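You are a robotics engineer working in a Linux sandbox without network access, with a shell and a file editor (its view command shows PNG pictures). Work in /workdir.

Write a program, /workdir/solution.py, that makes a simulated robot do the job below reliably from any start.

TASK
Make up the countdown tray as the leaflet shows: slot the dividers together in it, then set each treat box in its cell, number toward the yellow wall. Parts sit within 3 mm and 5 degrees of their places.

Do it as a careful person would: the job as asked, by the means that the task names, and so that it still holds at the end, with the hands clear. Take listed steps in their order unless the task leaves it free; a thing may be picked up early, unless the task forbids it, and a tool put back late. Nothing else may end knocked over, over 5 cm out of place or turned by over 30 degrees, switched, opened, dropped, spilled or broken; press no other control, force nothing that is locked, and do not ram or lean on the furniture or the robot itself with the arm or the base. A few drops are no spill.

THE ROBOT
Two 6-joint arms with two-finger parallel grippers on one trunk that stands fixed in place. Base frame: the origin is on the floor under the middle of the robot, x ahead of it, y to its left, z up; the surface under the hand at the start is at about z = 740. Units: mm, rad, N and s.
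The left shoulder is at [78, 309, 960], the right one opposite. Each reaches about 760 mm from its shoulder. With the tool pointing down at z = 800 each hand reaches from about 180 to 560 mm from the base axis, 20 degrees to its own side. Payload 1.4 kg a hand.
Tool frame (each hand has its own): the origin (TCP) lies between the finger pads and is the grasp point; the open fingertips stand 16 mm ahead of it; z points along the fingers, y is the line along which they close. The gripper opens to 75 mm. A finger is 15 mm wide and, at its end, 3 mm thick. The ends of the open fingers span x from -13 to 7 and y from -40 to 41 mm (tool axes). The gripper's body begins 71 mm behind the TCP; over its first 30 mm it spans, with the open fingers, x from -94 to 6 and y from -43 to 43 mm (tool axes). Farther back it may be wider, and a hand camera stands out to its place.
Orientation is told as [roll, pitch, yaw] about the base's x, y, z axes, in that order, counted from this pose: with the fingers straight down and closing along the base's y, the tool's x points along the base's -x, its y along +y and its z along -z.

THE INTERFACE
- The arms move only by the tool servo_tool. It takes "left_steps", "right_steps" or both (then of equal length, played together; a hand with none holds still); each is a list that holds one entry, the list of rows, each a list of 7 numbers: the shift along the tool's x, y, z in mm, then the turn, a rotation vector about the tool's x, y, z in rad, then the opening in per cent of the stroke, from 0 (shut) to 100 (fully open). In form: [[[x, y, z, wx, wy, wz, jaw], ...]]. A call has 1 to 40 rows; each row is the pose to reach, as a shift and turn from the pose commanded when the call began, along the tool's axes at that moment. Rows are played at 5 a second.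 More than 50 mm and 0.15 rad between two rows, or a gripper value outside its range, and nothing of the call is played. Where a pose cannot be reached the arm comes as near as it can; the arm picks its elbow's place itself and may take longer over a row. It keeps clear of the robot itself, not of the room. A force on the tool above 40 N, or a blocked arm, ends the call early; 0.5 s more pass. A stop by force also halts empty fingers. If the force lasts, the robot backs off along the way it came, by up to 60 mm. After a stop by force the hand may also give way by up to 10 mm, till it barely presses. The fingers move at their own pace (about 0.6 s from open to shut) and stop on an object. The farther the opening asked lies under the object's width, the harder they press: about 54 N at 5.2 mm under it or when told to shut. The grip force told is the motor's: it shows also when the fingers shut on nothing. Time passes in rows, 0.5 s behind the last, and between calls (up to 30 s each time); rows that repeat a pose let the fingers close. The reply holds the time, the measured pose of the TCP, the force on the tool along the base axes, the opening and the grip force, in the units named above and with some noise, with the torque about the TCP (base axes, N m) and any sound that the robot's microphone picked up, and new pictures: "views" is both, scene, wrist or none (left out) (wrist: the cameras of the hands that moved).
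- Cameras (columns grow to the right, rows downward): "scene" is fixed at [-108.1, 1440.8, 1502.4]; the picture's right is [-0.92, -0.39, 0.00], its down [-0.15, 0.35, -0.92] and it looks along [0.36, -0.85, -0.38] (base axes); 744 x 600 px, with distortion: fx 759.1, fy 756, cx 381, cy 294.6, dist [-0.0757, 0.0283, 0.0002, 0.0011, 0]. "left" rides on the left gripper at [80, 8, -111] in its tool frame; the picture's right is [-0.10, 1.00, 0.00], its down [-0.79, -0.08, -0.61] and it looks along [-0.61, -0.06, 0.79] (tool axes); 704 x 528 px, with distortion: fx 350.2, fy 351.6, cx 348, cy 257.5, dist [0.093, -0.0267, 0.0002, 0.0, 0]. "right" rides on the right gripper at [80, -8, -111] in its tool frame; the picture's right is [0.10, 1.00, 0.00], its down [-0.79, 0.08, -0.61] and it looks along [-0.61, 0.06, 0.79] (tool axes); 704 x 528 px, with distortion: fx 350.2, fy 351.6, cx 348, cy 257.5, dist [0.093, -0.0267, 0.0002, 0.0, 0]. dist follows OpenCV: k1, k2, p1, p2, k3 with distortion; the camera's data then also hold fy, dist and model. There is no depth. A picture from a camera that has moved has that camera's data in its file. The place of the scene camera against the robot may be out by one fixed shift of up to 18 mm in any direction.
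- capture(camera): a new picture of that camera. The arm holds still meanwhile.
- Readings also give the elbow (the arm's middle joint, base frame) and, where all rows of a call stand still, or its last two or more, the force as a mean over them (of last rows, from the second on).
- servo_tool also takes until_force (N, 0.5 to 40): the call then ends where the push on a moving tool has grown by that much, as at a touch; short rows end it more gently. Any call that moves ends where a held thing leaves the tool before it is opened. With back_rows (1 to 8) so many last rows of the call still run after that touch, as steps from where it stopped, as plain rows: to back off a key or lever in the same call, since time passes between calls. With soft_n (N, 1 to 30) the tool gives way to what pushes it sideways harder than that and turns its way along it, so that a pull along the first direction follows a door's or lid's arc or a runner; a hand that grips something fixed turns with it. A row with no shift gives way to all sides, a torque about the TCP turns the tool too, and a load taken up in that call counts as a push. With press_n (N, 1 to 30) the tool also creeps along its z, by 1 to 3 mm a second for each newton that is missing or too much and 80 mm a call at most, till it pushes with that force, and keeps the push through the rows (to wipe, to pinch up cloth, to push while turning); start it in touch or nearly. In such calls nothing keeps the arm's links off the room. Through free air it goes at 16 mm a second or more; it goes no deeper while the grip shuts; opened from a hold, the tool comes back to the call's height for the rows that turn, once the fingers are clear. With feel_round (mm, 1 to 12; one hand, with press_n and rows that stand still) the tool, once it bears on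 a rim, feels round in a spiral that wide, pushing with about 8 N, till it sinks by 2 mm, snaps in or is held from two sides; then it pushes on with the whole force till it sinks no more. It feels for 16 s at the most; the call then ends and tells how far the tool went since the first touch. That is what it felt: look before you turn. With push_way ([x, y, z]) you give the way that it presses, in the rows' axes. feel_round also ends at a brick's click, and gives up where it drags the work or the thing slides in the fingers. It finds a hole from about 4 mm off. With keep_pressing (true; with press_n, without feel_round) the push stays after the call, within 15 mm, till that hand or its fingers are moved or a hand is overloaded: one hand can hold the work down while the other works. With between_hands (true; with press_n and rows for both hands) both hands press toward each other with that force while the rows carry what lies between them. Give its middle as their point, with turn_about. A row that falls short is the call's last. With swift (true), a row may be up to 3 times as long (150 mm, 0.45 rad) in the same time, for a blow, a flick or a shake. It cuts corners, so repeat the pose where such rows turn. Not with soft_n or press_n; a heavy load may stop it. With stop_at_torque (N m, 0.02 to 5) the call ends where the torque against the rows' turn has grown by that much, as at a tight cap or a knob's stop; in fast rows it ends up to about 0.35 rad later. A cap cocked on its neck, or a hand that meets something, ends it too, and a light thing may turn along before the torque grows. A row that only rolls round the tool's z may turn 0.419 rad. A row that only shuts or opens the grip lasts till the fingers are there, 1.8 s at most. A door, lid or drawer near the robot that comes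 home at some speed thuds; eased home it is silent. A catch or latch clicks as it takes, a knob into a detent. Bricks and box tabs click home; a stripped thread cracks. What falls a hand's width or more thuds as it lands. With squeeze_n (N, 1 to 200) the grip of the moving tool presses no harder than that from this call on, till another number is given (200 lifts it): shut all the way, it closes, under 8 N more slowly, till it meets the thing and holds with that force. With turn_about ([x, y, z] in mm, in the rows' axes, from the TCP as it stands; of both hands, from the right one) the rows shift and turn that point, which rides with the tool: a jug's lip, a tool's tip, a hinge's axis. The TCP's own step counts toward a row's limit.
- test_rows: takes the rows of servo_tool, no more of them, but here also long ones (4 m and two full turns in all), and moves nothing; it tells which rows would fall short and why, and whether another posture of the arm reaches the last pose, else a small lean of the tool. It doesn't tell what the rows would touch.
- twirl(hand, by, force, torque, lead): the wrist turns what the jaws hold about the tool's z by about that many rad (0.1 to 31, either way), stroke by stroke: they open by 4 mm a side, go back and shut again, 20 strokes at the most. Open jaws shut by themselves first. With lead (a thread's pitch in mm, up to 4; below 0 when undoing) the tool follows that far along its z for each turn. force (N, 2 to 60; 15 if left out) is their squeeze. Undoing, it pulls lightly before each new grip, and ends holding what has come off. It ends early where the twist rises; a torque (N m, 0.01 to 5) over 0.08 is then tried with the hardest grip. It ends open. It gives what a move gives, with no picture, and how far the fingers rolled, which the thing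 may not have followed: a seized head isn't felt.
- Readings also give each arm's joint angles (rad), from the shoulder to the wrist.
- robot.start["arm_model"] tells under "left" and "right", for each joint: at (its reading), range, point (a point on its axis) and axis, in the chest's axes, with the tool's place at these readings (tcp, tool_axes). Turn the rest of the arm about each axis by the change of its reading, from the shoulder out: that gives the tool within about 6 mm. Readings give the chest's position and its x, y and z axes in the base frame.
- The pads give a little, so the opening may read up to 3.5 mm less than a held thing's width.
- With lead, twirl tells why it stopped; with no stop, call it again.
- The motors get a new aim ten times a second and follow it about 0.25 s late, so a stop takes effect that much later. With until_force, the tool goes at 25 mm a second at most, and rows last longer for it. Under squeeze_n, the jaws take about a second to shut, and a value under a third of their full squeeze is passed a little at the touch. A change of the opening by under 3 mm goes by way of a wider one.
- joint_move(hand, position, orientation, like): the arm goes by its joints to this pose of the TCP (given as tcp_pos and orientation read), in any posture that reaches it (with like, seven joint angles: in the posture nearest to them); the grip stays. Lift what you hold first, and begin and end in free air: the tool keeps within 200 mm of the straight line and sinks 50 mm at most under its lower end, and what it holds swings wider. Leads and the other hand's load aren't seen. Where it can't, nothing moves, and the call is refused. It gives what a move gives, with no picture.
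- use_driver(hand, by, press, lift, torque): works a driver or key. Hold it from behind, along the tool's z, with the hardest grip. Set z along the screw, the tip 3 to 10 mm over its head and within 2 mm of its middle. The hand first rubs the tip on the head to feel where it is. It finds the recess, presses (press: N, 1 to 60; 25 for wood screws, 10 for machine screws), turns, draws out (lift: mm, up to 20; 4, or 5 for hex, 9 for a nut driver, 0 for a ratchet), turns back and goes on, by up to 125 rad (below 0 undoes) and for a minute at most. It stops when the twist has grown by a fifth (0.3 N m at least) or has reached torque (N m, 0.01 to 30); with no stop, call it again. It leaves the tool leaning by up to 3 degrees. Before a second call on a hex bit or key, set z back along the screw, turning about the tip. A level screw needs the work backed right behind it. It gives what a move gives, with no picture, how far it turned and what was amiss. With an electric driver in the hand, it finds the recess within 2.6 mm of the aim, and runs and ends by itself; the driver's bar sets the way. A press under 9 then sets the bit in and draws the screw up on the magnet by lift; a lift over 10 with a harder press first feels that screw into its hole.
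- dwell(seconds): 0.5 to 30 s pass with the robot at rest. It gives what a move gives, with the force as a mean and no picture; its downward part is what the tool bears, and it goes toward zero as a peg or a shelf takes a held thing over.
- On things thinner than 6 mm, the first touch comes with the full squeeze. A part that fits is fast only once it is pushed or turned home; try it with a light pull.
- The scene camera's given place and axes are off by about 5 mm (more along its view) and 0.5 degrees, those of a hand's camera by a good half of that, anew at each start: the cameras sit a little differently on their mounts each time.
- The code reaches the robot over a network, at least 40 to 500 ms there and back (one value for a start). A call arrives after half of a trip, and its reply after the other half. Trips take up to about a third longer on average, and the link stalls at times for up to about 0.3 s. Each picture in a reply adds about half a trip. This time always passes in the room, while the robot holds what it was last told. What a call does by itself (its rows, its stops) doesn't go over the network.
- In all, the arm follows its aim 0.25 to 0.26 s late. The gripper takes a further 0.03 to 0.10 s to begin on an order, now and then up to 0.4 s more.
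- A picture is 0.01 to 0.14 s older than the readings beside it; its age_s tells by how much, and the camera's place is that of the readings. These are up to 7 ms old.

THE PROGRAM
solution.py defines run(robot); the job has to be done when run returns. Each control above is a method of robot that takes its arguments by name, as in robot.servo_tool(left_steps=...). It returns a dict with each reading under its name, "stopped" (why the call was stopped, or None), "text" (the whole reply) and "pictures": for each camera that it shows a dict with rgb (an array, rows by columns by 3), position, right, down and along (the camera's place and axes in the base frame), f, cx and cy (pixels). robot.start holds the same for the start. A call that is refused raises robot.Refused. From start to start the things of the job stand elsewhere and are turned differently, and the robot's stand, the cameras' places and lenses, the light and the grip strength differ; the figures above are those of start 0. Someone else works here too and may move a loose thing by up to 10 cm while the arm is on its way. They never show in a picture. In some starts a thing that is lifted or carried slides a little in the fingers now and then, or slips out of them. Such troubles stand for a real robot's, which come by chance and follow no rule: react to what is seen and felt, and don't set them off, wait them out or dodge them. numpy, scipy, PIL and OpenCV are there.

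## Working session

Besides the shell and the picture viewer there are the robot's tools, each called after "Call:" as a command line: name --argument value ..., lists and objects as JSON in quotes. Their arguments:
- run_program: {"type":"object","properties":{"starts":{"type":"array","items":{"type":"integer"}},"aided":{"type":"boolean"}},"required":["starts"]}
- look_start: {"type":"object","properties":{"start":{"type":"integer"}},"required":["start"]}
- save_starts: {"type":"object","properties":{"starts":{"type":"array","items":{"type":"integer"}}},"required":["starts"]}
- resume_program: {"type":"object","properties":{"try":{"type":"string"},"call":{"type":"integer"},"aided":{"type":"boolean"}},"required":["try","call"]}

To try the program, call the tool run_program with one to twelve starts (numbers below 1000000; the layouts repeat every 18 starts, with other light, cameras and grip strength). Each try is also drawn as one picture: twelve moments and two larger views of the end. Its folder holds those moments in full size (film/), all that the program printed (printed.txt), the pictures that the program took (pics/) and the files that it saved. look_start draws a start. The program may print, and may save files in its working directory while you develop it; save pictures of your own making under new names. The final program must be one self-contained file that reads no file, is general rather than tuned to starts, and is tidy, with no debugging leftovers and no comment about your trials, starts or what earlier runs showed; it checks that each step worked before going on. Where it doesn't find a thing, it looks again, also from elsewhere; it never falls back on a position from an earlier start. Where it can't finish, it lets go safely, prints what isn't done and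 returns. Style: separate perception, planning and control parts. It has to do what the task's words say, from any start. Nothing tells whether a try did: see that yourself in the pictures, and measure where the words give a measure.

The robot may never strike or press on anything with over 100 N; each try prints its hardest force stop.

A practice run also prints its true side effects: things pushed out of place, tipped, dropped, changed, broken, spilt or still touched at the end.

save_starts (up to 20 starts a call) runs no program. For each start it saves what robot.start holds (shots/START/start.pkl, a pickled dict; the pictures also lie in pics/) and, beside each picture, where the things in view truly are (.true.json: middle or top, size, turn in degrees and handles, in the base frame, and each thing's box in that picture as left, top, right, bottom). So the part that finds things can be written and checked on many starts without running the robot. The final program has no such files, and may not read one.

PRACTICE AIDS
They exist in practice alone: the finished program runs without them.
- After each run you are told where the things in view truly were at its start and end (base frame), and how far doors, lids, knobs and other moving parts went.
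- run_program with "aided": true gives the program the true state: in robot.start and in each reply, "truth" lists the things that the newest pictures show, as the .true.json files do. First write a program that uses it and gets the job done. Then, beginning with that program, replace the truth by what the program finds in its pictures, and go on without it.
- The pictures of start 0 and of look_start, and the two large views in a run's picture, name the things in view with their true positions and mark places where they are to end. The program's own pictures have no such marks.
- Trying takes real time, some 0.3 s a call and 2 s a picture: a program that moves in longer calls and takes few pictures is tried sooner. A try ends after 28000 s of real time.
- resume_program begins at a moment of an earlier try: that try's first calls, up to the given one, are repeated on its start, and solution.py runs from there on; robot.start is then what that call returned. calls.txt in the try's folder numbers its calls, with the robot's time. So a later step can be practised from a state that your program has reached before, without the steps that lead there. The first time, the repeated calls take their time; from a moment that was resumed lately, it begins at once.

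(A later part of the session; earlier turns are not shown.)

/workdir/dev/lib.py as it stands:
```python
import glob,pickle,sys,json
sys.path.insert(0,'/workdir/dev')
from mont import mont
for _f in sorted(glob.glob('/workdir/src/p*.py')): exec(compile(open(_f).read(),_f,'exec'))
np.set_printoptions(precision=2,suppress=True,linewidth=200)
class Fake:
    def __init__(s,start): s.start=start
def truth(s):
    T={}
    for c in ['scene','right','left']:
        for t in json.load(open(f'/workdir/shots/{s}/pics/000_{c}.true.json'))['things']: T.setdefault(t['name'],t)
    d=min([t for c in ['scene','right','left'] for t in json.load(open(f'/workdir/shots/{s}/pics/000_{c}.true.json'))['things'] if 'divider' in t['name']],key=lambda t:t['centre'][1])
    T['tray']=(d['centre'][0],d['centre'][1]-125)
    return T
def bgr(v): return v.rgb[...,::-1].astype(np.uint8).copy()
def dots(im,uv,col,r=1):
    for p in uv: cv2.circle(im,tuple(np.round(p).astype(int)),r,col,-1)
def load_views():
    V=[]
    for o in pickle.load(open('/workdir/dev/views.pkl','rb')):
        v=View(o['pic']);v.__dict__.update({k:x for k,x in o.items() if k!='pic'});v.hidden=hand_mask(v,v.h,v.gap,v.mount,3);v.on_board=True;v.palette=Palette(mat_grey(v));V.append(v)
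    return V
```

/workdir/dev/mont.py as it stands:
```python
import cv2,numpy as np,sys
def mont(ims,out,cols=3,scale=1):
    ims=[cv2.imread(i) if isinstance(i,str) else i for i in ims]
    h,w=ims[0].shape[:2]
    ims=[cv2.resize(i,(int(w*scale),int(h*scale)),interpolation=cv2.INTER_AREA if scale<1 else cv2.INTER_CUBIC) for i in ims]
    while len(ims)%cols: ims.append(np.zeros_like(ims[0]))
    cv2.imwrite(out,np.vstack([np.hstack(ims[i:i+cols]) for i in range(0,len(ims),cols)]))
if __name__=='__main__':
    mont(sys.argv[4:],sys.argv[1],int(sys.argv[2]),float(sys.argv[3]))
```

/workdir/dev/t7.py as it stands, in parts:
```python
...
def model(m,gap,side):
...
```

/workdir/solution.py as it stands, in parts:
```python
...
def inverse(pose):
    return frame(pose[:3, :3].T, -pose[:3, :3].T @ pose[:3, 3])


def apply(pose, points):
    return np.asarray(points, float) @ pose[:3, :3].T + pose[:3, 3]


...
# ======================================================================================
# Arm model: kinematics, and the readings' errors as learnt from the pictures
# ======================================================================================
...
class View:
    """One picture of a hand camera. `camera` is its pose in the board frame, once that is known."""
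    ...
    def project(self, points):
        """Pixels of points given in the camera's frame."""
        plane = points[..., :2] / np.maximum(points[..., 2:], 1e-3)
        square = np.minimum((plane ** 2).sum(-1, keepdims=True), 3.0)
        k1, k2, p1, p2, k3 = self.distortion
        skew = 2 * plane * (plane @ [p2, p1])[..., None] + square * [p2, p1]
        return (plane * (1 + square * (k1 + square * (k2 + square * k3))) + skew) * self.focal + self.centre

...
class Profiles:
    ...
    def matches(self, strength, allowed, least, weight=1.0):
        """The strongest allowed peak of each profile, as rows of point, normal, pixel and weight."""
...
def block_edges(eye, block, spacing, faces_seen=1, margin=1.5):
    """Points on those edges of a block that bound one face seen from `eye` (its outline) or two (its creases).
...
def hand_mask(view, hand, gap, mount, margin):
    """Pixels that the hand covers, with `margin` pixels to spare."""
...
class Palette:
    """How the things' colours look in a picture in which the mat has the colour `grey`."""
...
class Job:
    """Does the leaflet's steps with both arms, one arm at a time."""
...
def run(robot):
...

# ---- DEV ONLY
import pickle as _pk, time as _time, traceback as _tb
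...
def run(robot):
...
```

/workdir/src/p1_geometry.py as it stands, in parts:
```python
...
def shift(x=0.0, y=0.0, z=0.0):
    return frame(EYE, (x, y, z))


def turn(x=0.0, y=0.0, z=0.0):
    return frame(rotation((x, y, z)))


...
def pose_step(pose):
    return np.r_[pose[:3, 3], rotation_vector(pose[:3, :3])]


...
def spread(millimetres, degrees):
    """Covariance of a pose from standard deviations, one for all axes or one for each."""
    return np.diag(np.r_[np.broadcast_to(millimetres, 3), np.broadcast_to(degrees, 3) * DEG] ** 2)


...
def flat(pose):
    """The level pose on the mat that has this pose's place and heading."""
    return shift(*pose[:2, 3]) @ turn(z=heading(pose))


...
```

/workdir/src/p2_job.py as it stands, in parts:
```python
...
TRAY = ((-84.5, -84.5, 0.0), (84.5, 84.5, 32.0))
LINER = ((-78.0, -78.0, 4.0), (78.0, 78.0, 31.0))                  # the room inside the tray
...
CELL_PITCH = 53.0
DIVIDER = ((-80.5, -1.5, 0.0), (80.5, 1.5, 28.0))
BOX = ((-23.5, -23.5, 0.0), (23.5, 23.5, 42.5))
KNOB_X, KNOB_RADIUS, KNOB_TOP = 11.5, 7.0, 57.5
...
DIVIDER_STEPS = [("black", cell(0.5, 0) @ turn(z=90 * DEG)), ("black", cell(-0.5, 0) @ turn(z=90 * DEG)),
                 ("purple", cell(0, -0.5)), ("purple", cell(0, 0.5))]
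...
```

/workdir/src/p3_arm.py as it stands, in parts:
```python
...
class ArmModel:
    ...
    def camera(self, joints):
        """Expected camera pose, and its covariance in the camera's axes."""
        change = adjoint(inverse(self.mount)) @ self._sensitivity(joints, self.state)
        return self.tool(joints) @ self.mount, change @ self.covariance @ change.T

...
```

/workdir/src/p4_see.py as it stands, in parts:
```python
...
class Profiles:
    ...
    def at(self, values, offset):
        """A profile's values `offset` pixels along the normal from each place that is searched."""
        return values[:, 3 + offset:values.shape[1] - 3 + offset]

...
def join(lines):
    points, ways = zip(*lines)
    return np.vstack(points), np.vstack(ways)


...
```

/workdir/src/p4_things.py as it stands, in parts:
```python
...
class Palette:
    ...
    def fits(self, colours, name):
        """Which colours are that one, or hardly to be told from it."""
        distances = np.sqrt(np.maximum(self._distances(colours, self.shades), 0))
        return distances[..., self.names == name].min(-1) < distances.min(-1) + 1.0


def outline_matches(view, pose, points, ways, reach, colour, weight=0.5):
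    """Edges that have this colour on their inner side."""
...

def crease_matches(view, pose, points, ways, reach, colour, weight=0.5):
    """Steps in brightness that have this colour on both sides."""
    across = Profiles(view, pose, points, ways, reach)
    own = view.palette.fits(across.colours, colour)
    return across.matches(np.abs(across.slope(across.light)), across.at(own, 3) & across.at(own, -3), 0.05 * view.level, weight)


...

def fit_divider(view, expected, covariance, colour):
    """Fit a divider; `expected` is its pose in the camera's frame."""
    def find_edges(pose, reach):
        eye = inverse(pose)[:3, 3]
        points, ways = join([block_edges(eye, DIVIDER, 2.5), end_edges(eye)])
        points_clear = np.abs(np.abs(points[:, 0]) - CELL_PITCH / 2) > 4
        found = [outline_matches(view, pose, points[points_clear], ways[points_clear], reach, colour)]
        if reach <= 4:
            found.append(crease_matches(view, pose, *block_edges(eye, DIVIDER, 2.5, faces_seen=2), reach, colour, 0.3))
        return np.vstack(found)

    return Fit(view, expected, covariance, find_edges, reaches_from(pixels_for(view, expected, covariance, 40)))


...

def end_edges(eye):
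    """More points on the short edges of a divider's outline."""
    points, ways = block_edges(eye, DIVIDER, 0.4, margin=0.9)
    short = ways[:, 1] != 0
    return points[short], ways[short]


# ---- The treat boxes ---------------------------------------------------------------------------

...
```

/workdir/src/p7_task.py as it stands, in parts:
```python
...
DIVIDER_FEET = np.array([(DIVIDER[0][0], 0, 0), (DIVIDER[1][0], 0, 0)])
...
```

View /workdir/pics/a.png

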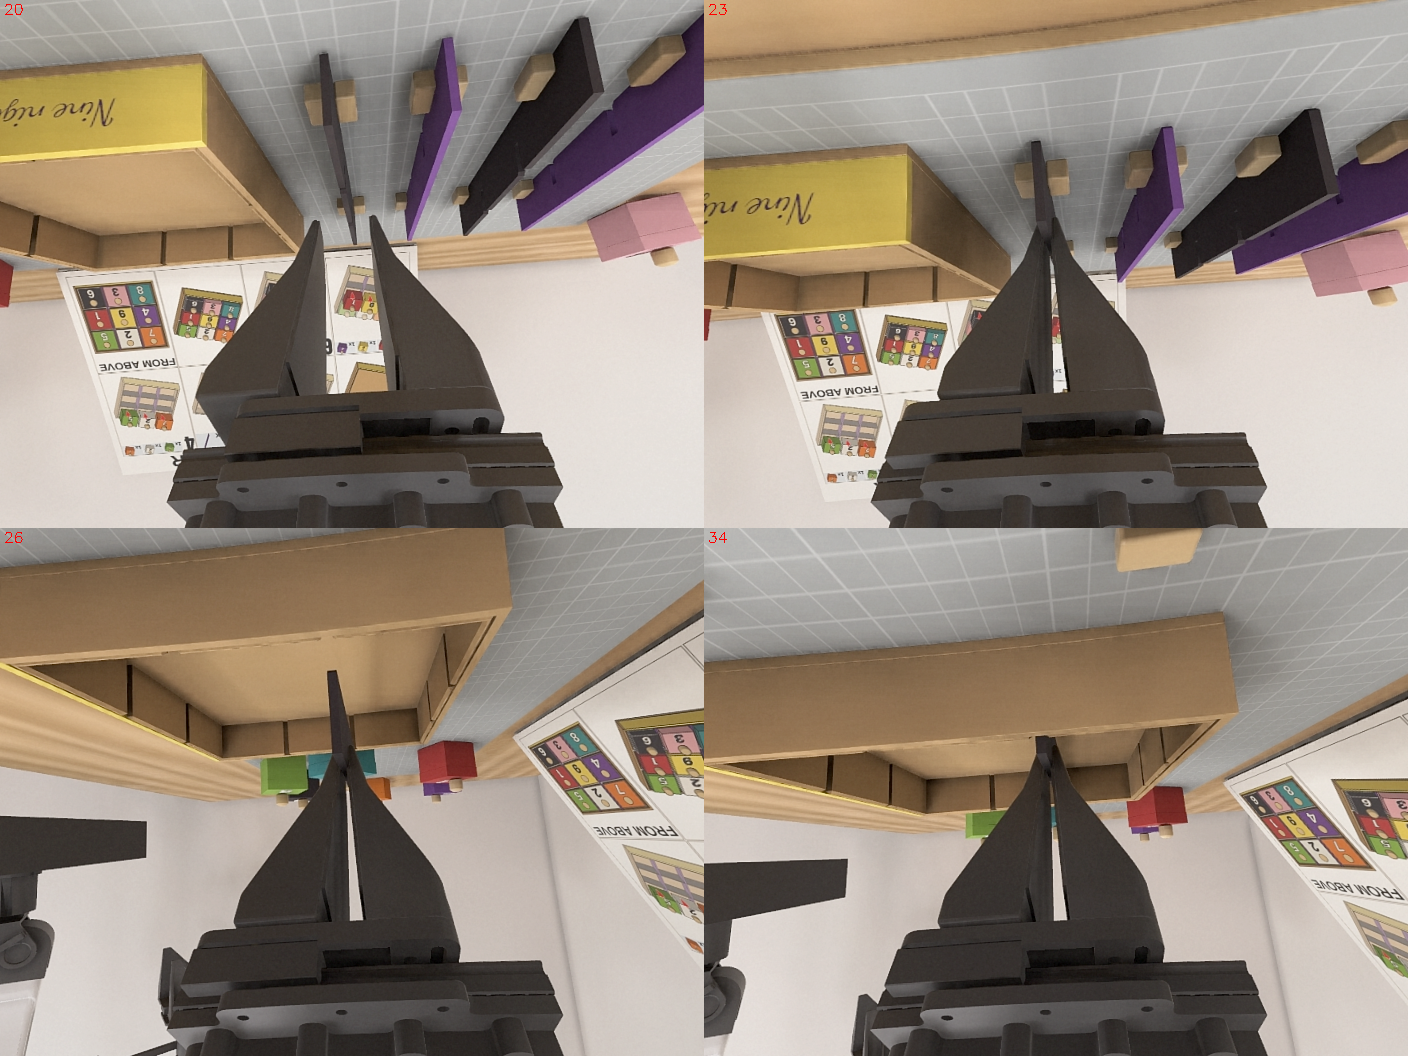

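```bash
cd /workdir; cp solution.py dev/sol008.py; cat > dev/extract008.py <<'E'
import pickle,sys,io,contextlib,numpy as np,copy
src=open('/workdir/dev/sol008.py').read().split('# ---- DEV ONLY')[0]
exec(src)
class Replay:
    class Refused(Exception): pass
    def __init__(s,L): s.L=L;s.start=L[0][2];s.log=[L[0]]
    def now(s): return 0
    def __getattr__(s,n):
        def f(**k):
            e=s.L[len(s.log)];assert e[0]==n,(len(s.log),e[0],n);s.log.append(e);return e[2]
        return f
_look=Job.look;_fd=fit_divider;_fb=fit_box
def look(self,arm):
    v=_look(self,arm);i=len(LOG.log)-1
    OUT[i]=dict(pic=LOG.log[-1][2]['pictures'][arm.hand],h=arm.hand,gap=arm.gap,mount=arm.model.mount,camera=v.camera,grey=v.palette.grey,tray=self.scene.tray,tool=arm.pose,on_board=v.on_board,fits=[],caller=sys._getframe(1).f_code.co_name,model=copy.deepcopy(arm.model.__dict__),joints=arm.joints)
    return v
Job.look=look
def wrapfit(f):
    def g(view,expected,cov,colour,*a):
        r=f(view,expected,cov,colour,*a);i=len(LOG.log)-1
        if i in OUT: OUT[i]['fits'].append(dict(expected=expected,cov=cov,colour=colour,pose=r.pose,caller=sys._getframe(1).f_code.co_name))
        return r
    return g
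fit_divider=wrapfit(_fd);fit_box=wrapfit(_fb)
for s in sys.argv[1:]:
    L=pickle.load(open(f'/workdir/runs/008_start{s}/log.pkl','rb'));LOG=Replay(L);OUT={}
    with contextlib.redirect_stdout(io.StringIO()):
        try: run(LOG)
        except Exception as e: print('ERR',repr(e),file=sys.stderr)
    print(s,len(LOG.log),len(L));pickle.dump(OUT,open(f'/workdir/runs/008_start{s}/views.pkl','wb'))
E
python dev/extract008.py 38 39 41 & python dev/extract008.py 43 48 51; wait
cat >> dev/lib.py <<'E'
def run_views(run):
    V={}
    for i,o in pickle.load(open(glob.glob('/workdir/runs/%s*'%run)[0]+'/views.pkl','rb')).items():
        v=View(o['pic']);v.__dict__.update({k:x for k,x in o.items() if k!='pic'});v.i=i;v.hidden=hand_mask(v,v.h,v.gap,v.mount,3);v.palette=Palette(v.grey);V[i]=v
    return V
def zoom(v,box,sc,fits=(),blocks=(),gamma=0.7):
    x0,y0,x1,y1=box;im=(255*(v.rgb[y0:y1,x0:x1,::-1]/255.)**gamma).astype(np.uint8);im=cv2.resize(im,None,fx=sc,fy=sc,interpolation=cv2.INTER_CUBIC)
    P=lambda uv:(uv-[x0-.5,y0-.5])*sc
    for f in fits:
        dots(im,P(f.matches[:,5:7])[np.abs(f.errors)<.8],(0,255,0));dots(im,P(f.matches[:,5:7])[np.abs(f.errors)>=.8],(0,0,255))
    for pose,b,col in blocks:
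        for fs in (1,2): dots(im,P(v.project(apply(pose,block_edges(inverse(pose)[:3,3],b,1.0,fs,0)[0]))),col,0)
    return im
E
```

```text
38 116 116
39 309 309
41 250 250
43 219 219
48 149 149
51 239 239
```

```bash
cd /workdir; cat > dev/t23.py <<'E'
exec(open('/workdir/dev/lib.py').read())
V=run_views('008_start38');ims=[]
for i,box in ((20,(280,35,400,255)),(23,(290,120,410,260)),(26,(280,125,400,265))):
    v=V[i];o=v.fits[0];f=fit_divider(v,o['expected'],o['cov'],'black');print(i,v.camera[:3,3],pose_step(v.camera@f.pose),np.sqrt(np.diag(f.covariance)))
    ims.append(zoom(v,box,4,[f],[(f.pose,DIVIDER,(255,255,0))]))
H=max(m.shape[0] for m in ims);cv2.imwrite('/workdir/pics/a.png',np.hstack([np.pad(m,((0,H-m.shape[0]),(0,0),(0,0))) for m in ims]))
E
python dev/t23.py; grep -o '"name": "black divider[^}]*}' shots/2/pics/000_scene.true.json | head; python -c "
import json
for t in json.load(open('/workdir/shots/2/pics/000_scene.true.json'))['things']: print({k:v for k,v in t.items() if k in('name','centre','yaw','size')})"
```

```text
20 [-185.28  135.78   96.28] [  1.44 125.18  -0.01  -0.     0.    -0.  ] [0.49 0.08 0.29 0.   0.   0.  ]
23 [-184.05  134.74   62.47] [  1.63 125.19   0.01  -0.     0.     0.  ] [0.54 0.22 0.19 0.01 0.   0.  ]
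26 [ 37.11 190.66  96.34] [27.46  0.13 49.42 -0.06 -0.06 -1.57] [0.51 0.08 0.26 0.   0.   0.  ]
"name": "black divider", "centre": [530.0, 120.0, 760.0], "size": [161.0, 3.0, 28.0], "yaw": 0.0, "tilt": 0, "foot_top_z": [746.0, 774.0], "box": [318, 350, 416, 375]}
"name": "black divider", "centre": [530.0, 204.0, 760.0], "size": [161.0, 3.0, 28.0], "yaw": 0.0, "tilt": 0, "foot_top_z": [746.0, 774.0], "box": [299, 368, 403, 397]}
{'name': 'black divider', 'centre': [530.0, 120.0, 760.0], 'size': [161.0, 3.0, 28.0], 'yaw': 0.0}
{'name': 'purple divider', 'centre': [530.0, 162.0, 760.0], 'size': [161.0, 3.0, 28.0], 'yaw': 0.0}
{'name': 'black divider', 'centre': [530.0, 204.0, 760.0], 'size': [161.0, 3.0, 28.0], 'yaw': 0.0}
{'name': 'purple divider', 'centre': [530.0, 246.0, 760.0], 'size': [161.0, 3.0, 28.0], 'yaw': 0.0}
{'name': 'orange treat box', 'centre': [578.0, -521.0, 769.0], 'size': [47.0, 47.0, 58.0], 'yaw': -162.0}
{'name': 'white treat box', 'centre': [500.0, 422.0, 769.0], 'size': [47.0, 47.0, 58.0], 'yaw': 77.0}
{'name': 'green treat box', 'centre': [462.0, -233.0, 775.0], 'size': [47.0, 47.0, 58.0], 'yaw': 153.0}
{'name': 'purple treat box', 'centre': [688.0, -425.0, 775.0], 'size': [47.0, 47.0, 58.0], 'yaw': 76.0}
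{'name': 'yellow treat box', 'centre': [404.0, 365.0, 772.0], 'size': [47.0, 47.0, 58.0], 'yaw': 40.0}
{'name': 'red treat box', 'centre': [661.0, -244.0, 775.0], 'size': [47.0, 47.0, 58.0], 'yaw': -32.0}
{'name': 'teal treat box', 'centre': [542.0, -148.0, 775.0], 'size': [47.0, 47.0, 58.0], 'yaw': -57.0}
{'name': 'pink treat box', 'centre': [676.0, 370.0, 772.0], 'size': [47.0, 47.0, 58.0], 'yaw': 84.0}
{'name': 'black treat box', 'centre': [461.0, -335.0, 775.0], 'size': [47.0, 47.0, 58.0], 'yaw': -30.0}
{'name': 'countdown tray', 'centre': [530.0, -5.0, 762.0], 'size': [169.0, 169.0, 32.0], 'yaw': -90.0}
{'name': 'countdown project board', 'centre': [565.0, -55.0, 747.0], 'size': [800.0, 300.0, 14.0], 'yaw': -90.0}
```

View /workdir/pics/a.png

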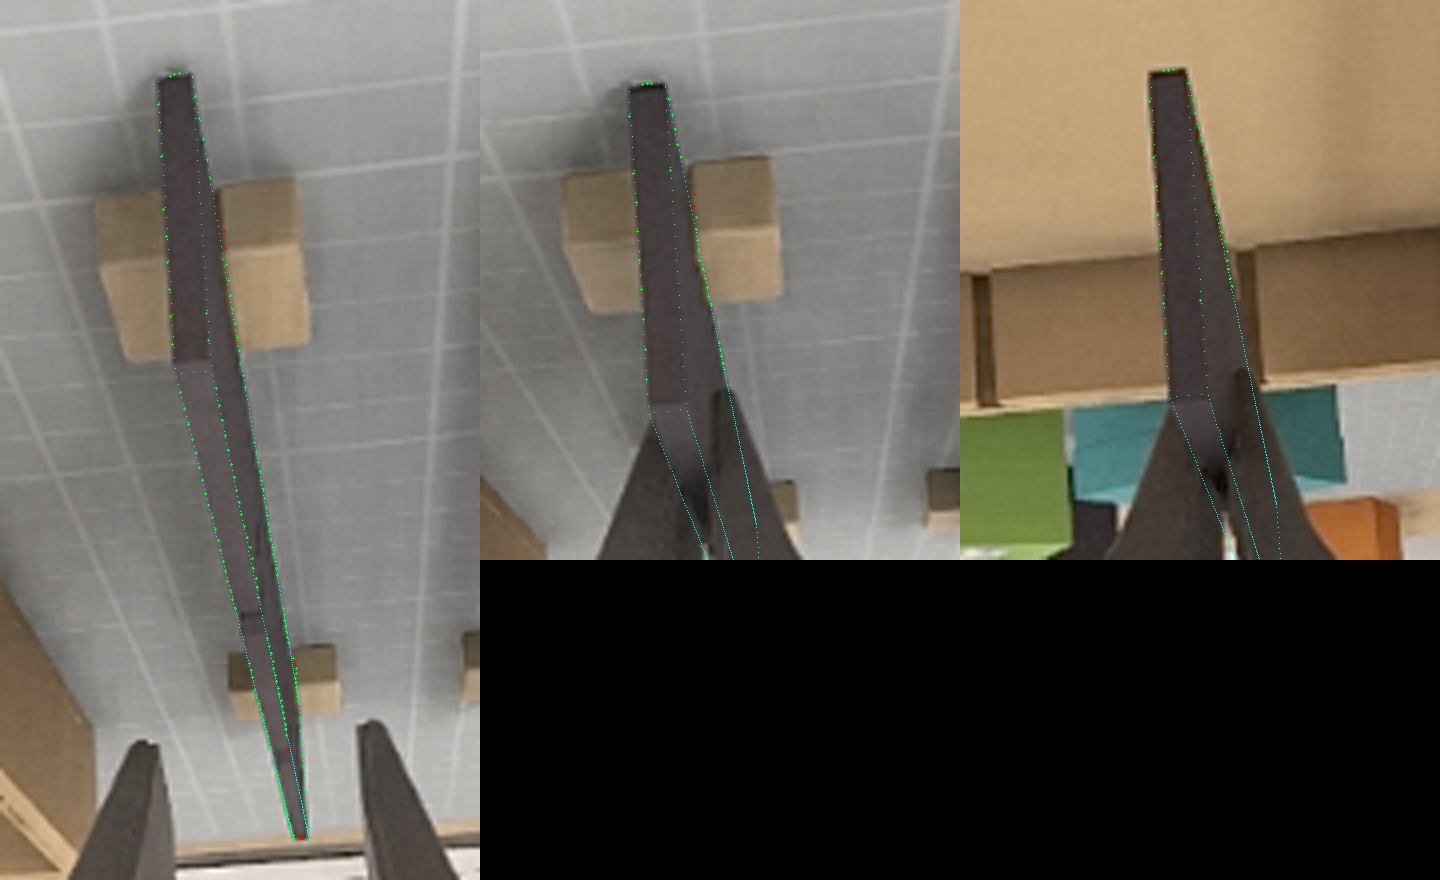

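```bash
cd /workdir; cat > dev/t23.py <<'E'
exec(open('/workdir/dev/lib.py').read())
V=run_views('008_start38');ims=[]
v=V[23]
for y,x in ((167,0),(209,0)):
    p=inverse(v.camera)@shift(x,y);c=v.project(apply(p,(-80.5,0,0))).astype(int)
    box=(c[0]-30,c[1]-15,c[0]+30,c[1]+45)
    ims.append(zoom(v,box,8));ims.append(zoom(v,box,8,[],[(p,DIVIDER,(255,255,0))]))
v=V[20]
for y,x in ((125,0),):
    p=inverse(v.camera)@shift(x,y);c=v.project(apply(p,(-80.5,0,0))).astype(int)
    box=(c[0]-30,c[1]-15,c[0]+30,c[1]+45)
    ims.append(zoom(v,box,8,[],[(p,DIVIDER,(255,255,0))]))
    c=v.project(apply(p,(-80.5,0,28))).astype(int)
    box=(c[0]-30,c[1]-15,c[0]+30,c[1]+45)
    ims.append(zoom(v,box,8,[],[(p,DIVIDER,(255,255,0))]))
mont(ims,'/workdir/pics/a.png',3,1)
E
python dev/t23.py
```

```text
(no output)
```

View /workdir/pics/a.png

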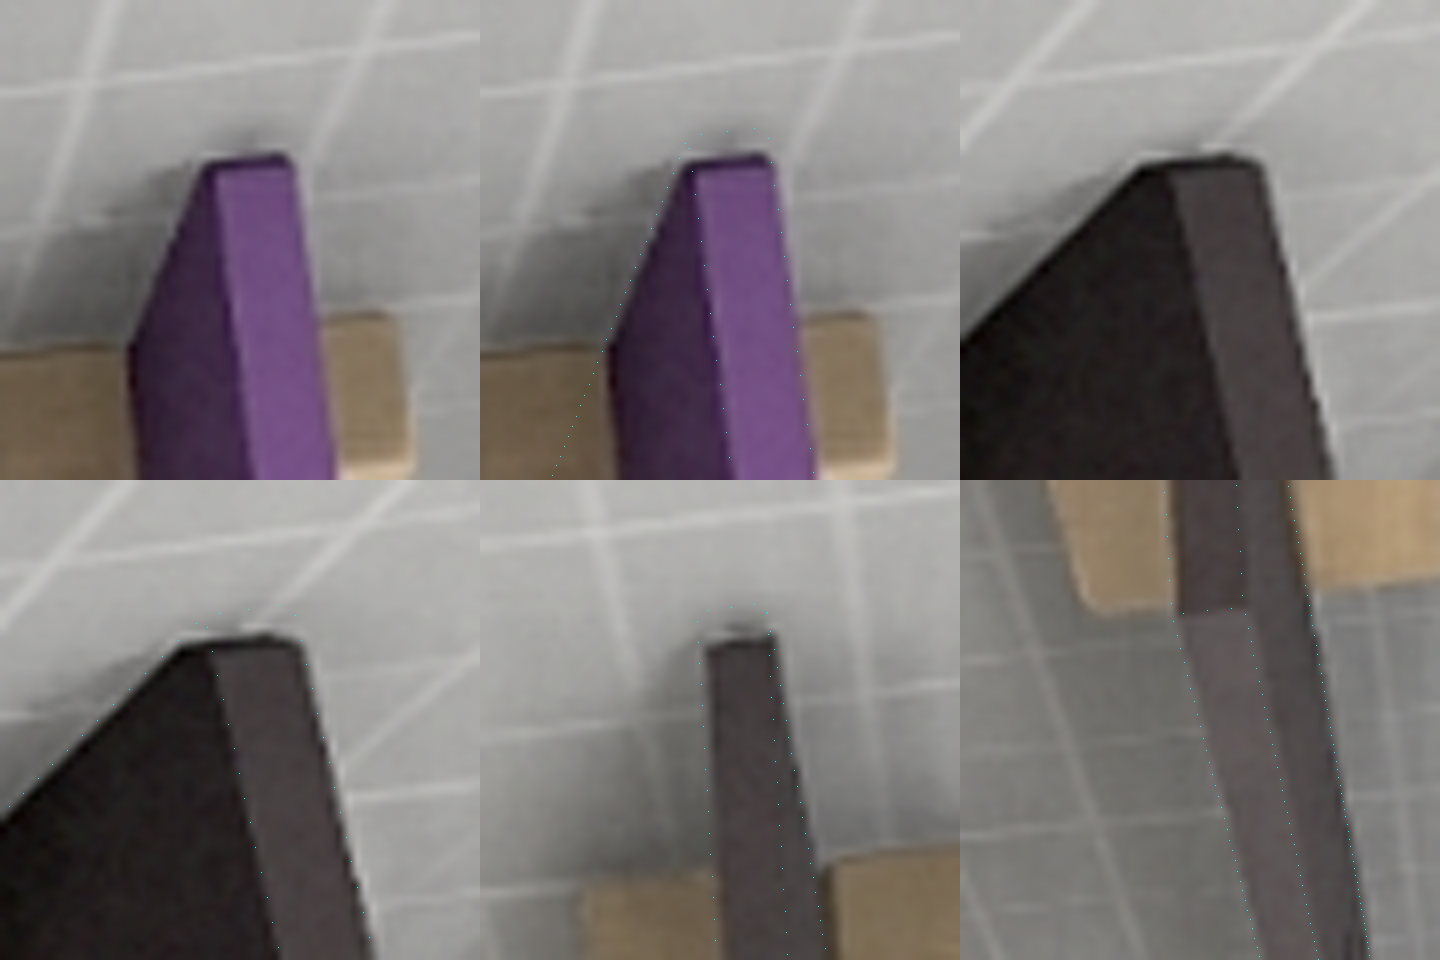

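```bash
cd /workdir; python - <<'E'
import re
p='src/p4_things.py';s=open(p).read()
s=s.replace('''        points, ways = join([block_edges(eye, DIVIDER, 2.5), end_edges(eye)])
        points_clear = np.abs(np.abs(points[:, 0]) - CELL_PITCH / 2) > 4
        found = [outline_matches(view, pose, points[points_clear], ways[points_clear], reach, colour)]
        if reach <= 4:
            found.append(crease_matches(view, pose, *block_edges(eye, DIVIDER, 2.5, faces_seen=2), reach, colour, 0.3))
        return np.vstack(found)
''','''        found = [outline_matches(view, pose, *divider_edges(eye, 1), reach, colour)]
        if reach <= 4:
            found.append(crease_matches(view, pose, *divider_edges(eye, 2), reach, colour, 0.3, 0.03))
        return np.vstack(found)
''')
a=s.index('def end_edges(eye):');b=s.index('# ---- The treat boxes')
s=s[:a]+s[b:]
s=s.replace('''def fit_divider(view,''','''def divider_edges(eye, faces_seen):
    """Points on a divider's outline or creases, clear of its slots, and closer together on its short edges."""
    points, ways = block_edges(eye, DIVIDER, 2.5, faces_seen, 2.0)
    kept = (np.abs(np.abs(points[:, 0]) - CELL_PITCH / 2) > 4) & (ways[:, 1] == 0)
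    ends, end_ways = block_edges(eye, DIVIDER, 0.4, faces_seen, 0.9)
    for end in ends:
        if end[2] == 0:
            end += (0, 0, DIVIDER_BEVEL) if eye[2] > abs(eye[0] - end[0]) else (-math.copysign(DIVIDER_BEVEL, end[0]), 0, 0)
    return join([(points[kept], ways[kept]), (ends[end_ways[:, 1] != 0], end_ways[end_ways[:, 1] != 0])])


def fit_divider(view,''')
s=s.replace('''def crease_matches(view, pose, points, ways, reach, colour, weight=0.5):''','''def crease_matches(view, pose, points, ways, reach, colour, weight=0.5, contrast=0.05):''').replace("across.at(own, -3), 0.05 * view.level, weight)","across.at(own, -3), contrast * view.level, weight)")
open(p,'w').write(s)
p='src/p2_job.py';s=open(p).read()
s=s.replace("BOX = ((","DIVIDER_BEVEL = 1.6                                  # of its lower corners\nBOX = ((",1)
open(p,'w').write(s)
E
cat > dev/t24.py <<'E'
exec(open('/workdir/dev/lib.py').read())
for s in (38,39,41,43,48,51):
    V=run_views('008_start%d'%s);part=None
    for i,v in V.items():
        if not v.fits or 'divider' not in v.fits[0]['caller']: continue
        o=v.fits[0];c=o['caller']
        if c=='take_divider' and v.gap>10:
            f=fit_divider(v,o['expected'],o['cov'],o['colour']);part=flat(v.camera@f.pose);E=(f.matches[:,1]**2<1.4)
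            print(s,i,o['colour'],'rack',f.inliers,len(f.errors),part[:2,3],'cam',v.camera[:3,3].round(),'ends',[(tuple(k),f.errors[E][(f.matches[E][:,[0,2]].round(1)==k).all(1)].mean().round(1).item()) for k in np.unique(f.matches[E][:,[0,2]].round(1),axis=0).tolist()]);n=0
        elif c=='take_divider':
            f=fit_divider(v,inverse(v.camera)@part,o['cov'],o['colour']);held=f.pose;print('      held',f.inliers,len(f.errors),pose_step(inverse(part)@v.camera@f.pose)*[1,1,1,57,57,57],end=' ')
        elif n<1:
            n+=1;f=fit_divider(v,held,o['cov'],o['colour']);E=(f.matches[:,1]**2<1.4);print('re',f.inliers,len(f.errors),pose_step(inverse(held)@f.pose)*[1,1,1,57,57,57],[(tuple(k),f.errors[E][(f.matches[E][:,[0,2]].round(1)==k).all(1)].mean().round(1).item()) for k in np.unique(f.matches[E][:,[0,2]].round(1),axis=0).tolist()]);held=f.pose
E
python dev/t24.py
```

```text
38 20 black rack 167 170 [ -0.07 125.2 ] cam [-185.  136.   96.] ends [((-80.5, 28.0), 0.1), ((-78.9, 0.0), -0.0), ((80.5, 28.0), 0.3)]
      held 38 40 [ 0.14 -0.01  0.01 -0.33  0.01 -0.01] re 32 35 [0.18 0.02 0.05 0.01 0.04 0.01] [((-78.9, 0.0), 0.9)]
38 104 black rack 12 13 [  1.46 125.34] cam [-152.  133.   97.] ends []
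39 20 black rack 129 131 [ -0.1  125.27] cam [-122.  114.  132.] ends [((80.5, 28.0), -0.0)]
      held 65 70 [ 0.33  0.03  0.02 -0.42  0.03 -0.03] re 71 72 [ 0.03  0.07 -0.    0.05 -0.02 -0.02] [((-80.5, 28.0), -0.0)]
39 49 black rack 94 104 [ -0.1  209.14] cam [-115.  216.  152.] ends []
      held 46 52 [ 0.34  0.12  0.01 -0.21  0.02 -0.04] re 57 57 [-0.02  0.01  0.01  0.02  0.01 -0.01] [((-80.5, 28.0), 0.0)]
39 68 purple rack 91 102 [  0.06 167.35] cam [-123.  171.  124.] ends [((80.5, 28.0), -0.0)]
      held 66 69 [ 0.17 -0.35  0.02  0.03  0.02 -0.17] re 69 72 [ 0.02 -0.01 -0.01 -0.04 -0.01 -0.03] [((-80.5, 28.0), -0.0)]
39 110 purple rack 104 111 [  0.19 251.1 ] cam [-115.  257.  143.] ends [((80.5, 28.0), -0.0)]
      held 48 51 [-0.   -0.08  0.01 -0.14  0.   -0.14] re 55 55 [-0.    0.01  0.02  0.02  0.01 -0.01] []
41 20 black rack 102 112 [ -0.22 125.17] cam [-105.  134.  162.] ends [((80.5, 28.0), 0.0)]
      held 64 67 [ 0.57 -0.02  0.01  0.38  0.02  0.  ] re 67 67 [ 0.03 -0.03 -0.02 -0.06 -0.02 -0.01] [((-80.5, 28.0), -0.0)]
41 39 black rack 95 107 [ -0.1  209.13] cam [-92. 217. 171.] ends [((80.5, 28.0), 0.0)]
      held 54 60 [ 0.    0.02  0.01  0.31  0.01 -0.09] re 58 58 [-0.   -0.02 -0.01 -0.04 -0.01 -0.01] []
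41 67 purple rack 110 118 [  0.11 167.32] cam [-101.  175.  164.] ends [((80.5, 28.0), -0.0)]
      held 64 69 [-0.   -0.47  0.01  0.34  0.01  0.05] re 63 66 [ 0.   -0.02  0.02 -0.01 -0.01 -0.02] []
41 86 purple rack 103 109 [ -0.02 251.18] cam [-100.  258.  164.] ends [((80.5, 28.0), -0.0)]
      held 66 68 [-0.    0.26  0.01  0.08  0.01 -0.1 ] re 62 62 [-0.    0.01  0.03  0.02  0.02  0.02] []
43 20 black rack 124 132 [  0.01 125.2 ] cam [-119.  136.  143.] ends [((80.5, 28.0), -0.0)]
      held 65 68 [ 0.26 -0.21  0.01  0.29  0.02  0.01] re 82 83 [-0.   -0.03 -0.   -0.04 -0.01 -0.01] [((-80.5, 28.0), -0.0)]
43 39 black rack 101 108 [  0.05 209.15] cam [-87. 220. 173.] ends [((80.5, 28.0), -0.0)]
      held 55 62 [-0.   -0.15  0.01  0.24  0.01  0.04] re 67 67 [-0.   -0.02 -0.   -0.03 -0.    0.01] []
43 56 purple rack 125 131 [  0.11 167.31] cam [-108.  177.  154.] ends [((80.5, 28.0), -0.0)]
      held 67 69 [-0.    0.02  0.01  0.32  0.02 -0.02] re 67 67 [-0.   -0.04  0.04 -0.01  0.02  0.05] []
43 73 purple rack 114 122 [  0.02 251.09] cam [-99. 260. 161.] ends [((80.5, 28.0), -0.0)]
      held 62 69 [-0.   -0.32  0.01  0.43  0.01 -0.  ] re 67 68 [-0.   -0.01 -0.01 -0.04 -0.02 -0.04] []
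48 20 black rack 101 108 [ -0.04 125.26] cam [-105.  133.  156.] ends [((80.5, 28.0), -0.0)]
      held 58 64 [ 0.    0.03  0.01  0.06  0.01 -0.12] re 63 63 [-0.   -0.02 -0.01 -0.03  0.01  0.04] []
48 39 black rack 104 114 [ -0.02 209.2 ] cam [-88. 217. 173.] ends [((80.5, 28.0), -0.0)]
      held 56 58 [-0.   -0.44  0.01  0.26  0.   -0.  ] re 51 51 [-0.   -0.01 -0.03 -0.06 -0.02 -0.04] []
48 58 purple rack 103 108 [ -0.15 167.34] cam [-98. 175. 165.] ends [((80.5, 28.0), 0.0)]
      held 58 65 [-0.   -0.45  0.01  0.39  0.01 -0.  ] re 59 61 [-0.   -0.02  0.02 -0.01 -0.01 -0.02] []
48 77 purple rack 96 109 [  0.08 250.08] cam [-97. 259. 165.] ends [((80.5, 28.0), 0.0)]
      held 65 66 [0.   0.65 0.01 0.29 0.01 0.11] re 64 65 [-0.   -0.01  0.04  0.02  0.01  0.01] []
51 20 black rack 88 106 [ -0.03 125.15] cam [-93. 135. 173.] ends [((80.5, 28.0), -0.0)]
      held 53 63 [-0.    0.02  0.   -0.14  0.   -0.09] re 55 55 [-0.    0.   -0.01 -0.01  0.01  0.03] []
51 37 black rack 87 100 [  0.01 209.11] cam [-92. 218. 173.] ends [((80.5, 28.0), -0.0)]
      held 53 54 [ 0.    0.16  0.   -0.35  0.   -0.14] re 57 57 [-0.    0.01 -0.01 -0.02 -0.   -0.01] []
51 65 purple rack 114 126 [ -0.03 167.31] cam [-101.  177.  166.] ends [((80.5, 28.0), 0.0)]
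      held 61 69 [-0.   -0.07  0.01  0.53  0.01 -0.17] re 61 65 [-0.   -0.06  0.01 -0.04 -0.01 -0.01] []
51 82 purple rack 109 116 [  0.03 251.07] cam [-92. 260. 173.] ends [((80.5, 28.0), -0.0)]
      held 60 66 [-0.    0.03  0.01 -0.24  0.01 -0.11] re 66 66 [-0.    0.02  0.02  0.02  0.01  0.  ] []
```

```bash
cd /workdir; cat > dev/t23.py <<'E'
exec(open('/workdir/dev/lib.py').read())
V=run_views('008_start38');ims=[]
v=V[23];f=fit_divider(v,inverse(v.camera)@shift(-0.07,125.2),spread((1, 0.7, 0.2), (1, 0.2, 0.7)),'black');held=f.pose
for i in (26,34,42,75,88):
    v=V[i];seat=v.tray@DIVIDER_STEPS[0][1]@turn(z=math.pi)
    print(i,apply(inverse(seat)@v.camera@held,DIVIDER_FEET).ravel())
    ims.append(zoom(v,(290,125,400,265),4,[],[(held,DIVIDER,(255,255,0)),(inverse(v.camera)@v.tray,TRAY,(0,255,0)),(inverse(v.camera)@v.tray,LINER,(0,0,255))]))
mont(ims,'/workdir/pics/a.png',3,1)
L=pickle.load(open('/workdir/runs/008_start38/log.pkl','rb'))
for i in range(25,36):
    r=L[i][2]
    if 'left_ft_force' in r: print(i,L[i][0],r['left_ft_force'],r['left_wrist_torque'])
E
python dev/t23.py
```

```text
26 [-82.03   1.15  38.57  78.44   0.74  51.72]
34 [-80.11   0.19   3.85  80.85   0.36   7.28]
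42 [-80.13   2.97  26.66  80.11   2.34  42.27]
75 [-76.98   4.24  28.17  83.85   2.51  35.43]
88 [-80.2    0.09   4.71  80.77   0.33   7.45]
25 servo_tool [3.7, -0.4, 0.5] [0.04, -0.01, -0.01]
27 servo_tool [-4.9, 0.8, -0.2] [0.01, 0.01, 0.0]
28 servo_tool [-0.3, 0.6, 0.4] [-0.02, 0.06, 0.0]
29 servo_tool [-0.9, -0.1, -1.2] [-0.02, 0.01, 0.0]
30 servo_tool [-2.6, -0.1, 0.1] [0.0, -0.04, -0.05]
31 servo_tool [2.1, -0.8, 1.5] [-0.05, 0.01, 0.0]
32 servo_tool [0.9, 0.0, -0.6] [-0.01, 0.01, -0.02]
33 servo_tool [1.8, 0.1, 1.2] [-0.11, 0.04, 0.04]
35 servo_tool [-2.0, 1.4, -0.1] [-0.02, 0.0, 0.0]
```

View /workdir/pics/a.png

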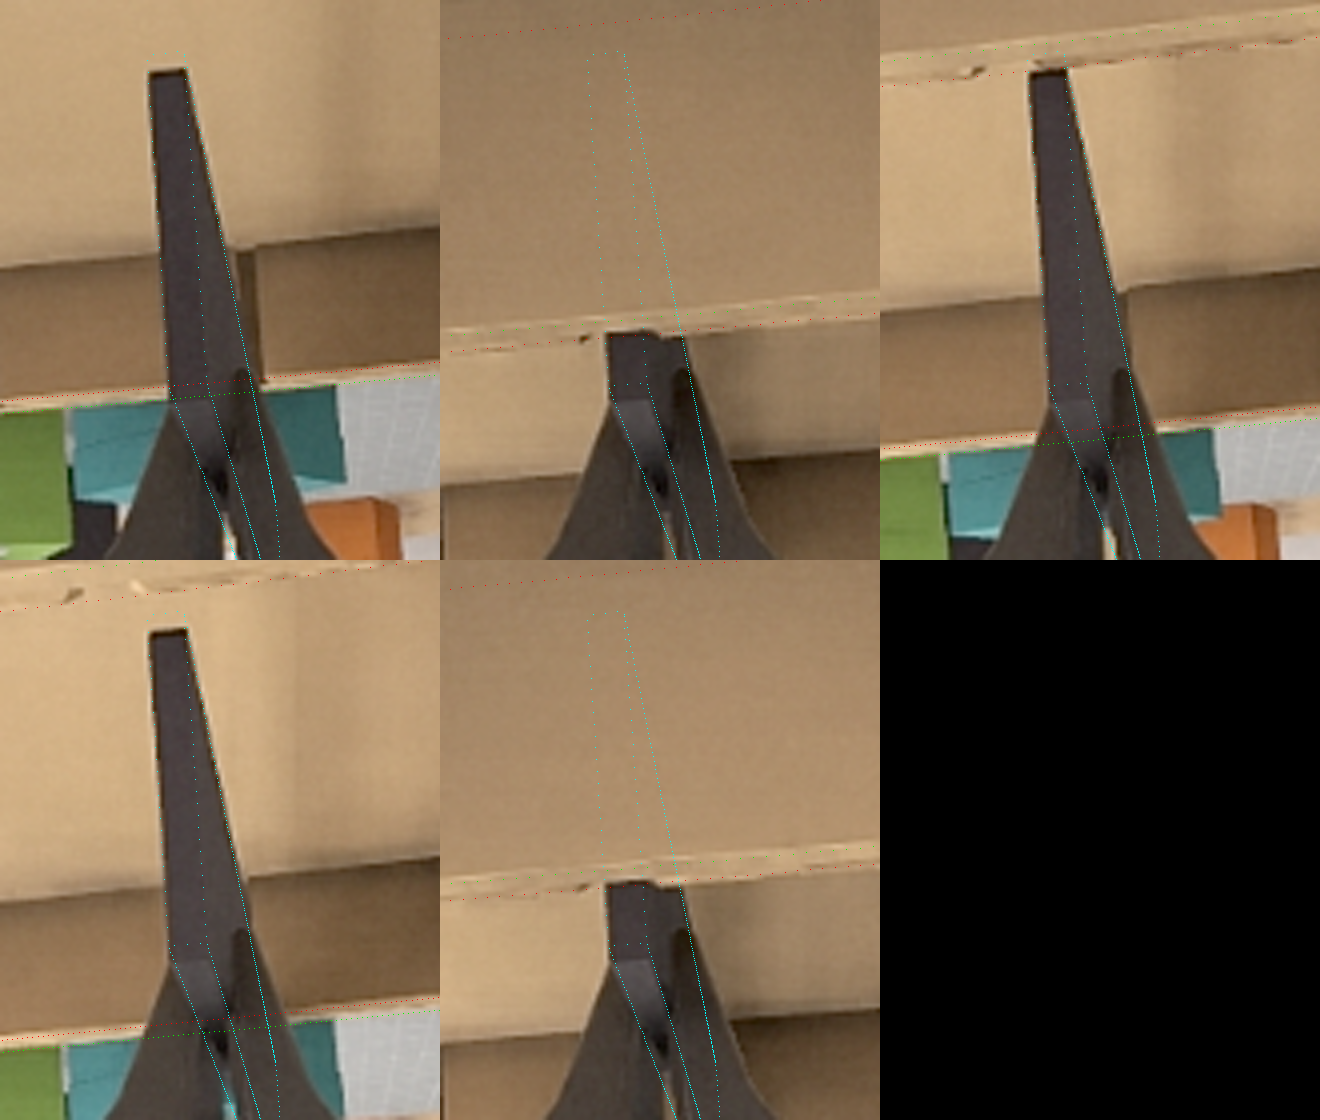

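```bash
cd /workdir; awk '/^orange treat box t/{p=1} p' runs/008_start48/printed.txt | cut -c1-220 | head -50; echo; awk '/^pink treat box t/{p=1} p' runs/008_start39/printed.txt | cut -c1-200| head -40; for s in 39 41 43 48 51; do grep "look" runs/008_start$s/printed.txt | tail -1; done
```

```text
orange treat box t 256.1
  plan right 3.6 pitch 16 [-165.02  -35.06]
   look 119 True 306 tray 0 0 [0.16 0.25] -0.04
   box shown 1.00 sup 1.39 col 1.00 knob 1.00 lead 1.86 [-1.64  1.81  2.5   0.36  3.81 -2.4 ]
   at knob [ 0.11  2.28 -2.51 -0.23  0.06 -0.24]
   gap 13.2
   [call 122] stopped in row 9 (right hand): the held thing left the tool; the commanded pose is now the measured one []
SETBACK the right arm stopped short: stopped in row 9 (right hand): the held thing left the tool; the commanded pose is now the measured one
   look 124 True 535 tray 0 0 [0.16 0.25] -0.04
   look 127 True 596 tray 0 0 [0.16 0.25] -0.04
   look 129 True 968 tray 29 34 [0.16 0.25] -0.04
   look 131 True 786 tray 0 0 [0.16 0.25] -0.04
orange treat box t 281.8
  plan right 3.6 pitch 16 [-165.02  -35.06]
   look 133 True 269 tray 0 0 [0.16 0.25] -0.04
   box shown 1.00 sup 0.20 col 0.47 knob 0.19 lead 0.09 [ 2.57  4.75 -3.58  1.43  0.99 92.6 ]
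  plan right 3.5 pitch 16 [-165.02  -35.06]
   look 135 True 333 tray 0 0 [0.16 0.25] -0.04
   box shown 1.00 sup 1.05 col 1.00 knob 1.00 lead 1.57 [ 0.09  0.1   0.07 -0.12 -0.08  0.39]
   at knob [ 0.3   0.35 -0.45 -0.11 -0.09  0.04]
   gap 13.3
   [call 138] stopped in row 8 (right hand): the held thing left the tool; the commanded pose is now the measured one []
SETBACK the right arm stopped short: stopped in row 8 (right hand): the held thing left the tool; the commanded pose is now the measured one
   look 140 True 486 tray 0 0 [0.16 0.25] -0.04
   look 143 True 530 tray 0 0 [0.16 0.25] -0.04
   look 145 True 939 tray 27 37 [0.16 0.25] -0.04
   look 147 True 783 tray 0 0 [0.16 0.25] -0.04
real 467 cpu 19 calls 149 pics 41

pink treat box t 548.8
  plan left 2.4 pitch 32 False
   look 222 True 178 tray 0 0 [ 0.4  -1.59] -0.34
   box shown 0.89 sup 1.10 col 1.00 knob 0.99 lead 2.57 [-0.33 -0.56  0.02 -0.51 -0.39 -0.29]
   at knob [-2.06 -2.23 -1.83  0.31 -0.3  -0.18]
   gap 13.0
   look 226 True 575 tray 45 55 [ 0.4  -1.59] -0.34
   held shown 0.92 sup 0.29 col 0.86 [ 1.45 -0.53  0.21  0.74  0.56  1.76] [0.6  0.7  0.4  1.05 0.91 0.48]
      box [ 2.36 -3.   30.35 -0.61 -0.61  0.23]
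   MISSED
      box [ 2.36 -3.   30.35 -0.61 -0.61  0.23]
   look 229 True 549 tray 46 53 [ 0.4  -1.59] -0.34
   held shown 0.93 sup 0.28 col 0.86 [ 0.25 -0.31 -0.35  0.16 -0.06 -0.06] [0.57 0.73 0.38 1.19 0.93 0.45]
      box [ 2.23 -1.61 29.08 -0.52 -0.53  0.14]
   MISSED
      box [ 2.23 -1.61 29.08 -0.52 -0.53  0.14]
   look 232 True 538 tray 47 52 [ 0.4  -1.59] -0.34
   held shown 0.92 sup 0.29 col 0.86 [ 0.19 -0.3  -0.07 -0.29 -0.17  0.31] [0.56 0.67 0.37 1.05 0.9  0.44]
      box [ 3.95 -0.51 29.52 -0.4  -0.51  0.38]
   MISSED
      box [ 3.95 -0.51 29.52 -0.4  -0.51  0.38]
   look 235 True 556 tray 48 52 [ 0.4  -1.59] -0.34
   held shown 0.92 sup 0.35 col 0.86 [ 0.26 -0.33 -0.16 -0.06 -0.14  0.23] [0.44 0.58 0.33 0.97 0.8  0.42]
      box [-0.86 -2.07 28.22 -0.63 -0.09  0.04]
   MISSED
      box [-0.86 -2.07 28.22 -0.63 -0.09  0.04]
   look 238 True 539 tray 37 53 [ 0.4  -1.59] -0.34
   held shown 0.92 sup 0.41 col 0.86 [ 0.72 -1.19 -0.52  0.09 -0.19 -1.8 ] [0.42 0.6  0.36 1.13 0.76 0.37]
      box [-0.6   1.51 22.21 -0.04  0.11 -0.03]
      box [ 0.76  1.05  4.9   0.08 -0.07  0.32]
   MISSED
      box [ 0.76  1.05  4.9   0.08 -0.07  0.32]
   look 242 True 557 tray 44 60 [ 0.4  -1.59] -0.34
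   held shown 0.92 sup 0.86 col 1.00 [ 2.07 -0.68 -0.03 -0.4  -4.9   0.87] [0.11 0.49 0.3  0.95 0.29 0.18]
      box [ 1.85 -2.9  26.49 -0.5  -0.52  0.23]
   MISSED
      box [ 1.85 -2.9  26.49 -0.5  -0.52  0.23]
   look 245 True 568 tray 23 30 [ 0.4  -1.59] -0.34
   held shown 0.92 sup 0.94 col 1.00 [ 0.04 -0.99 -0.42 -1.9  -0.63  0.18] [0.1  0.49 0.28 1.12 0.19 0.23]
      box [ 1.55 -0.94 23.33 -0.03 -0.19  0.17]
   look 307 True 133 tray 42 42 [ 0.19 -1.61] -0.14
   look 248 True 1474 tray 109 121 [0.99 0.48] -0.33
   look 217 True 1041 tray 256 266 [-0.18  1.21] 0.03
   look 147 True 783 tray 0 0 [0.16 0.25] -0.04
   look 237 True 1460 tray 104 132 [0.14 1.16] -0.25
```

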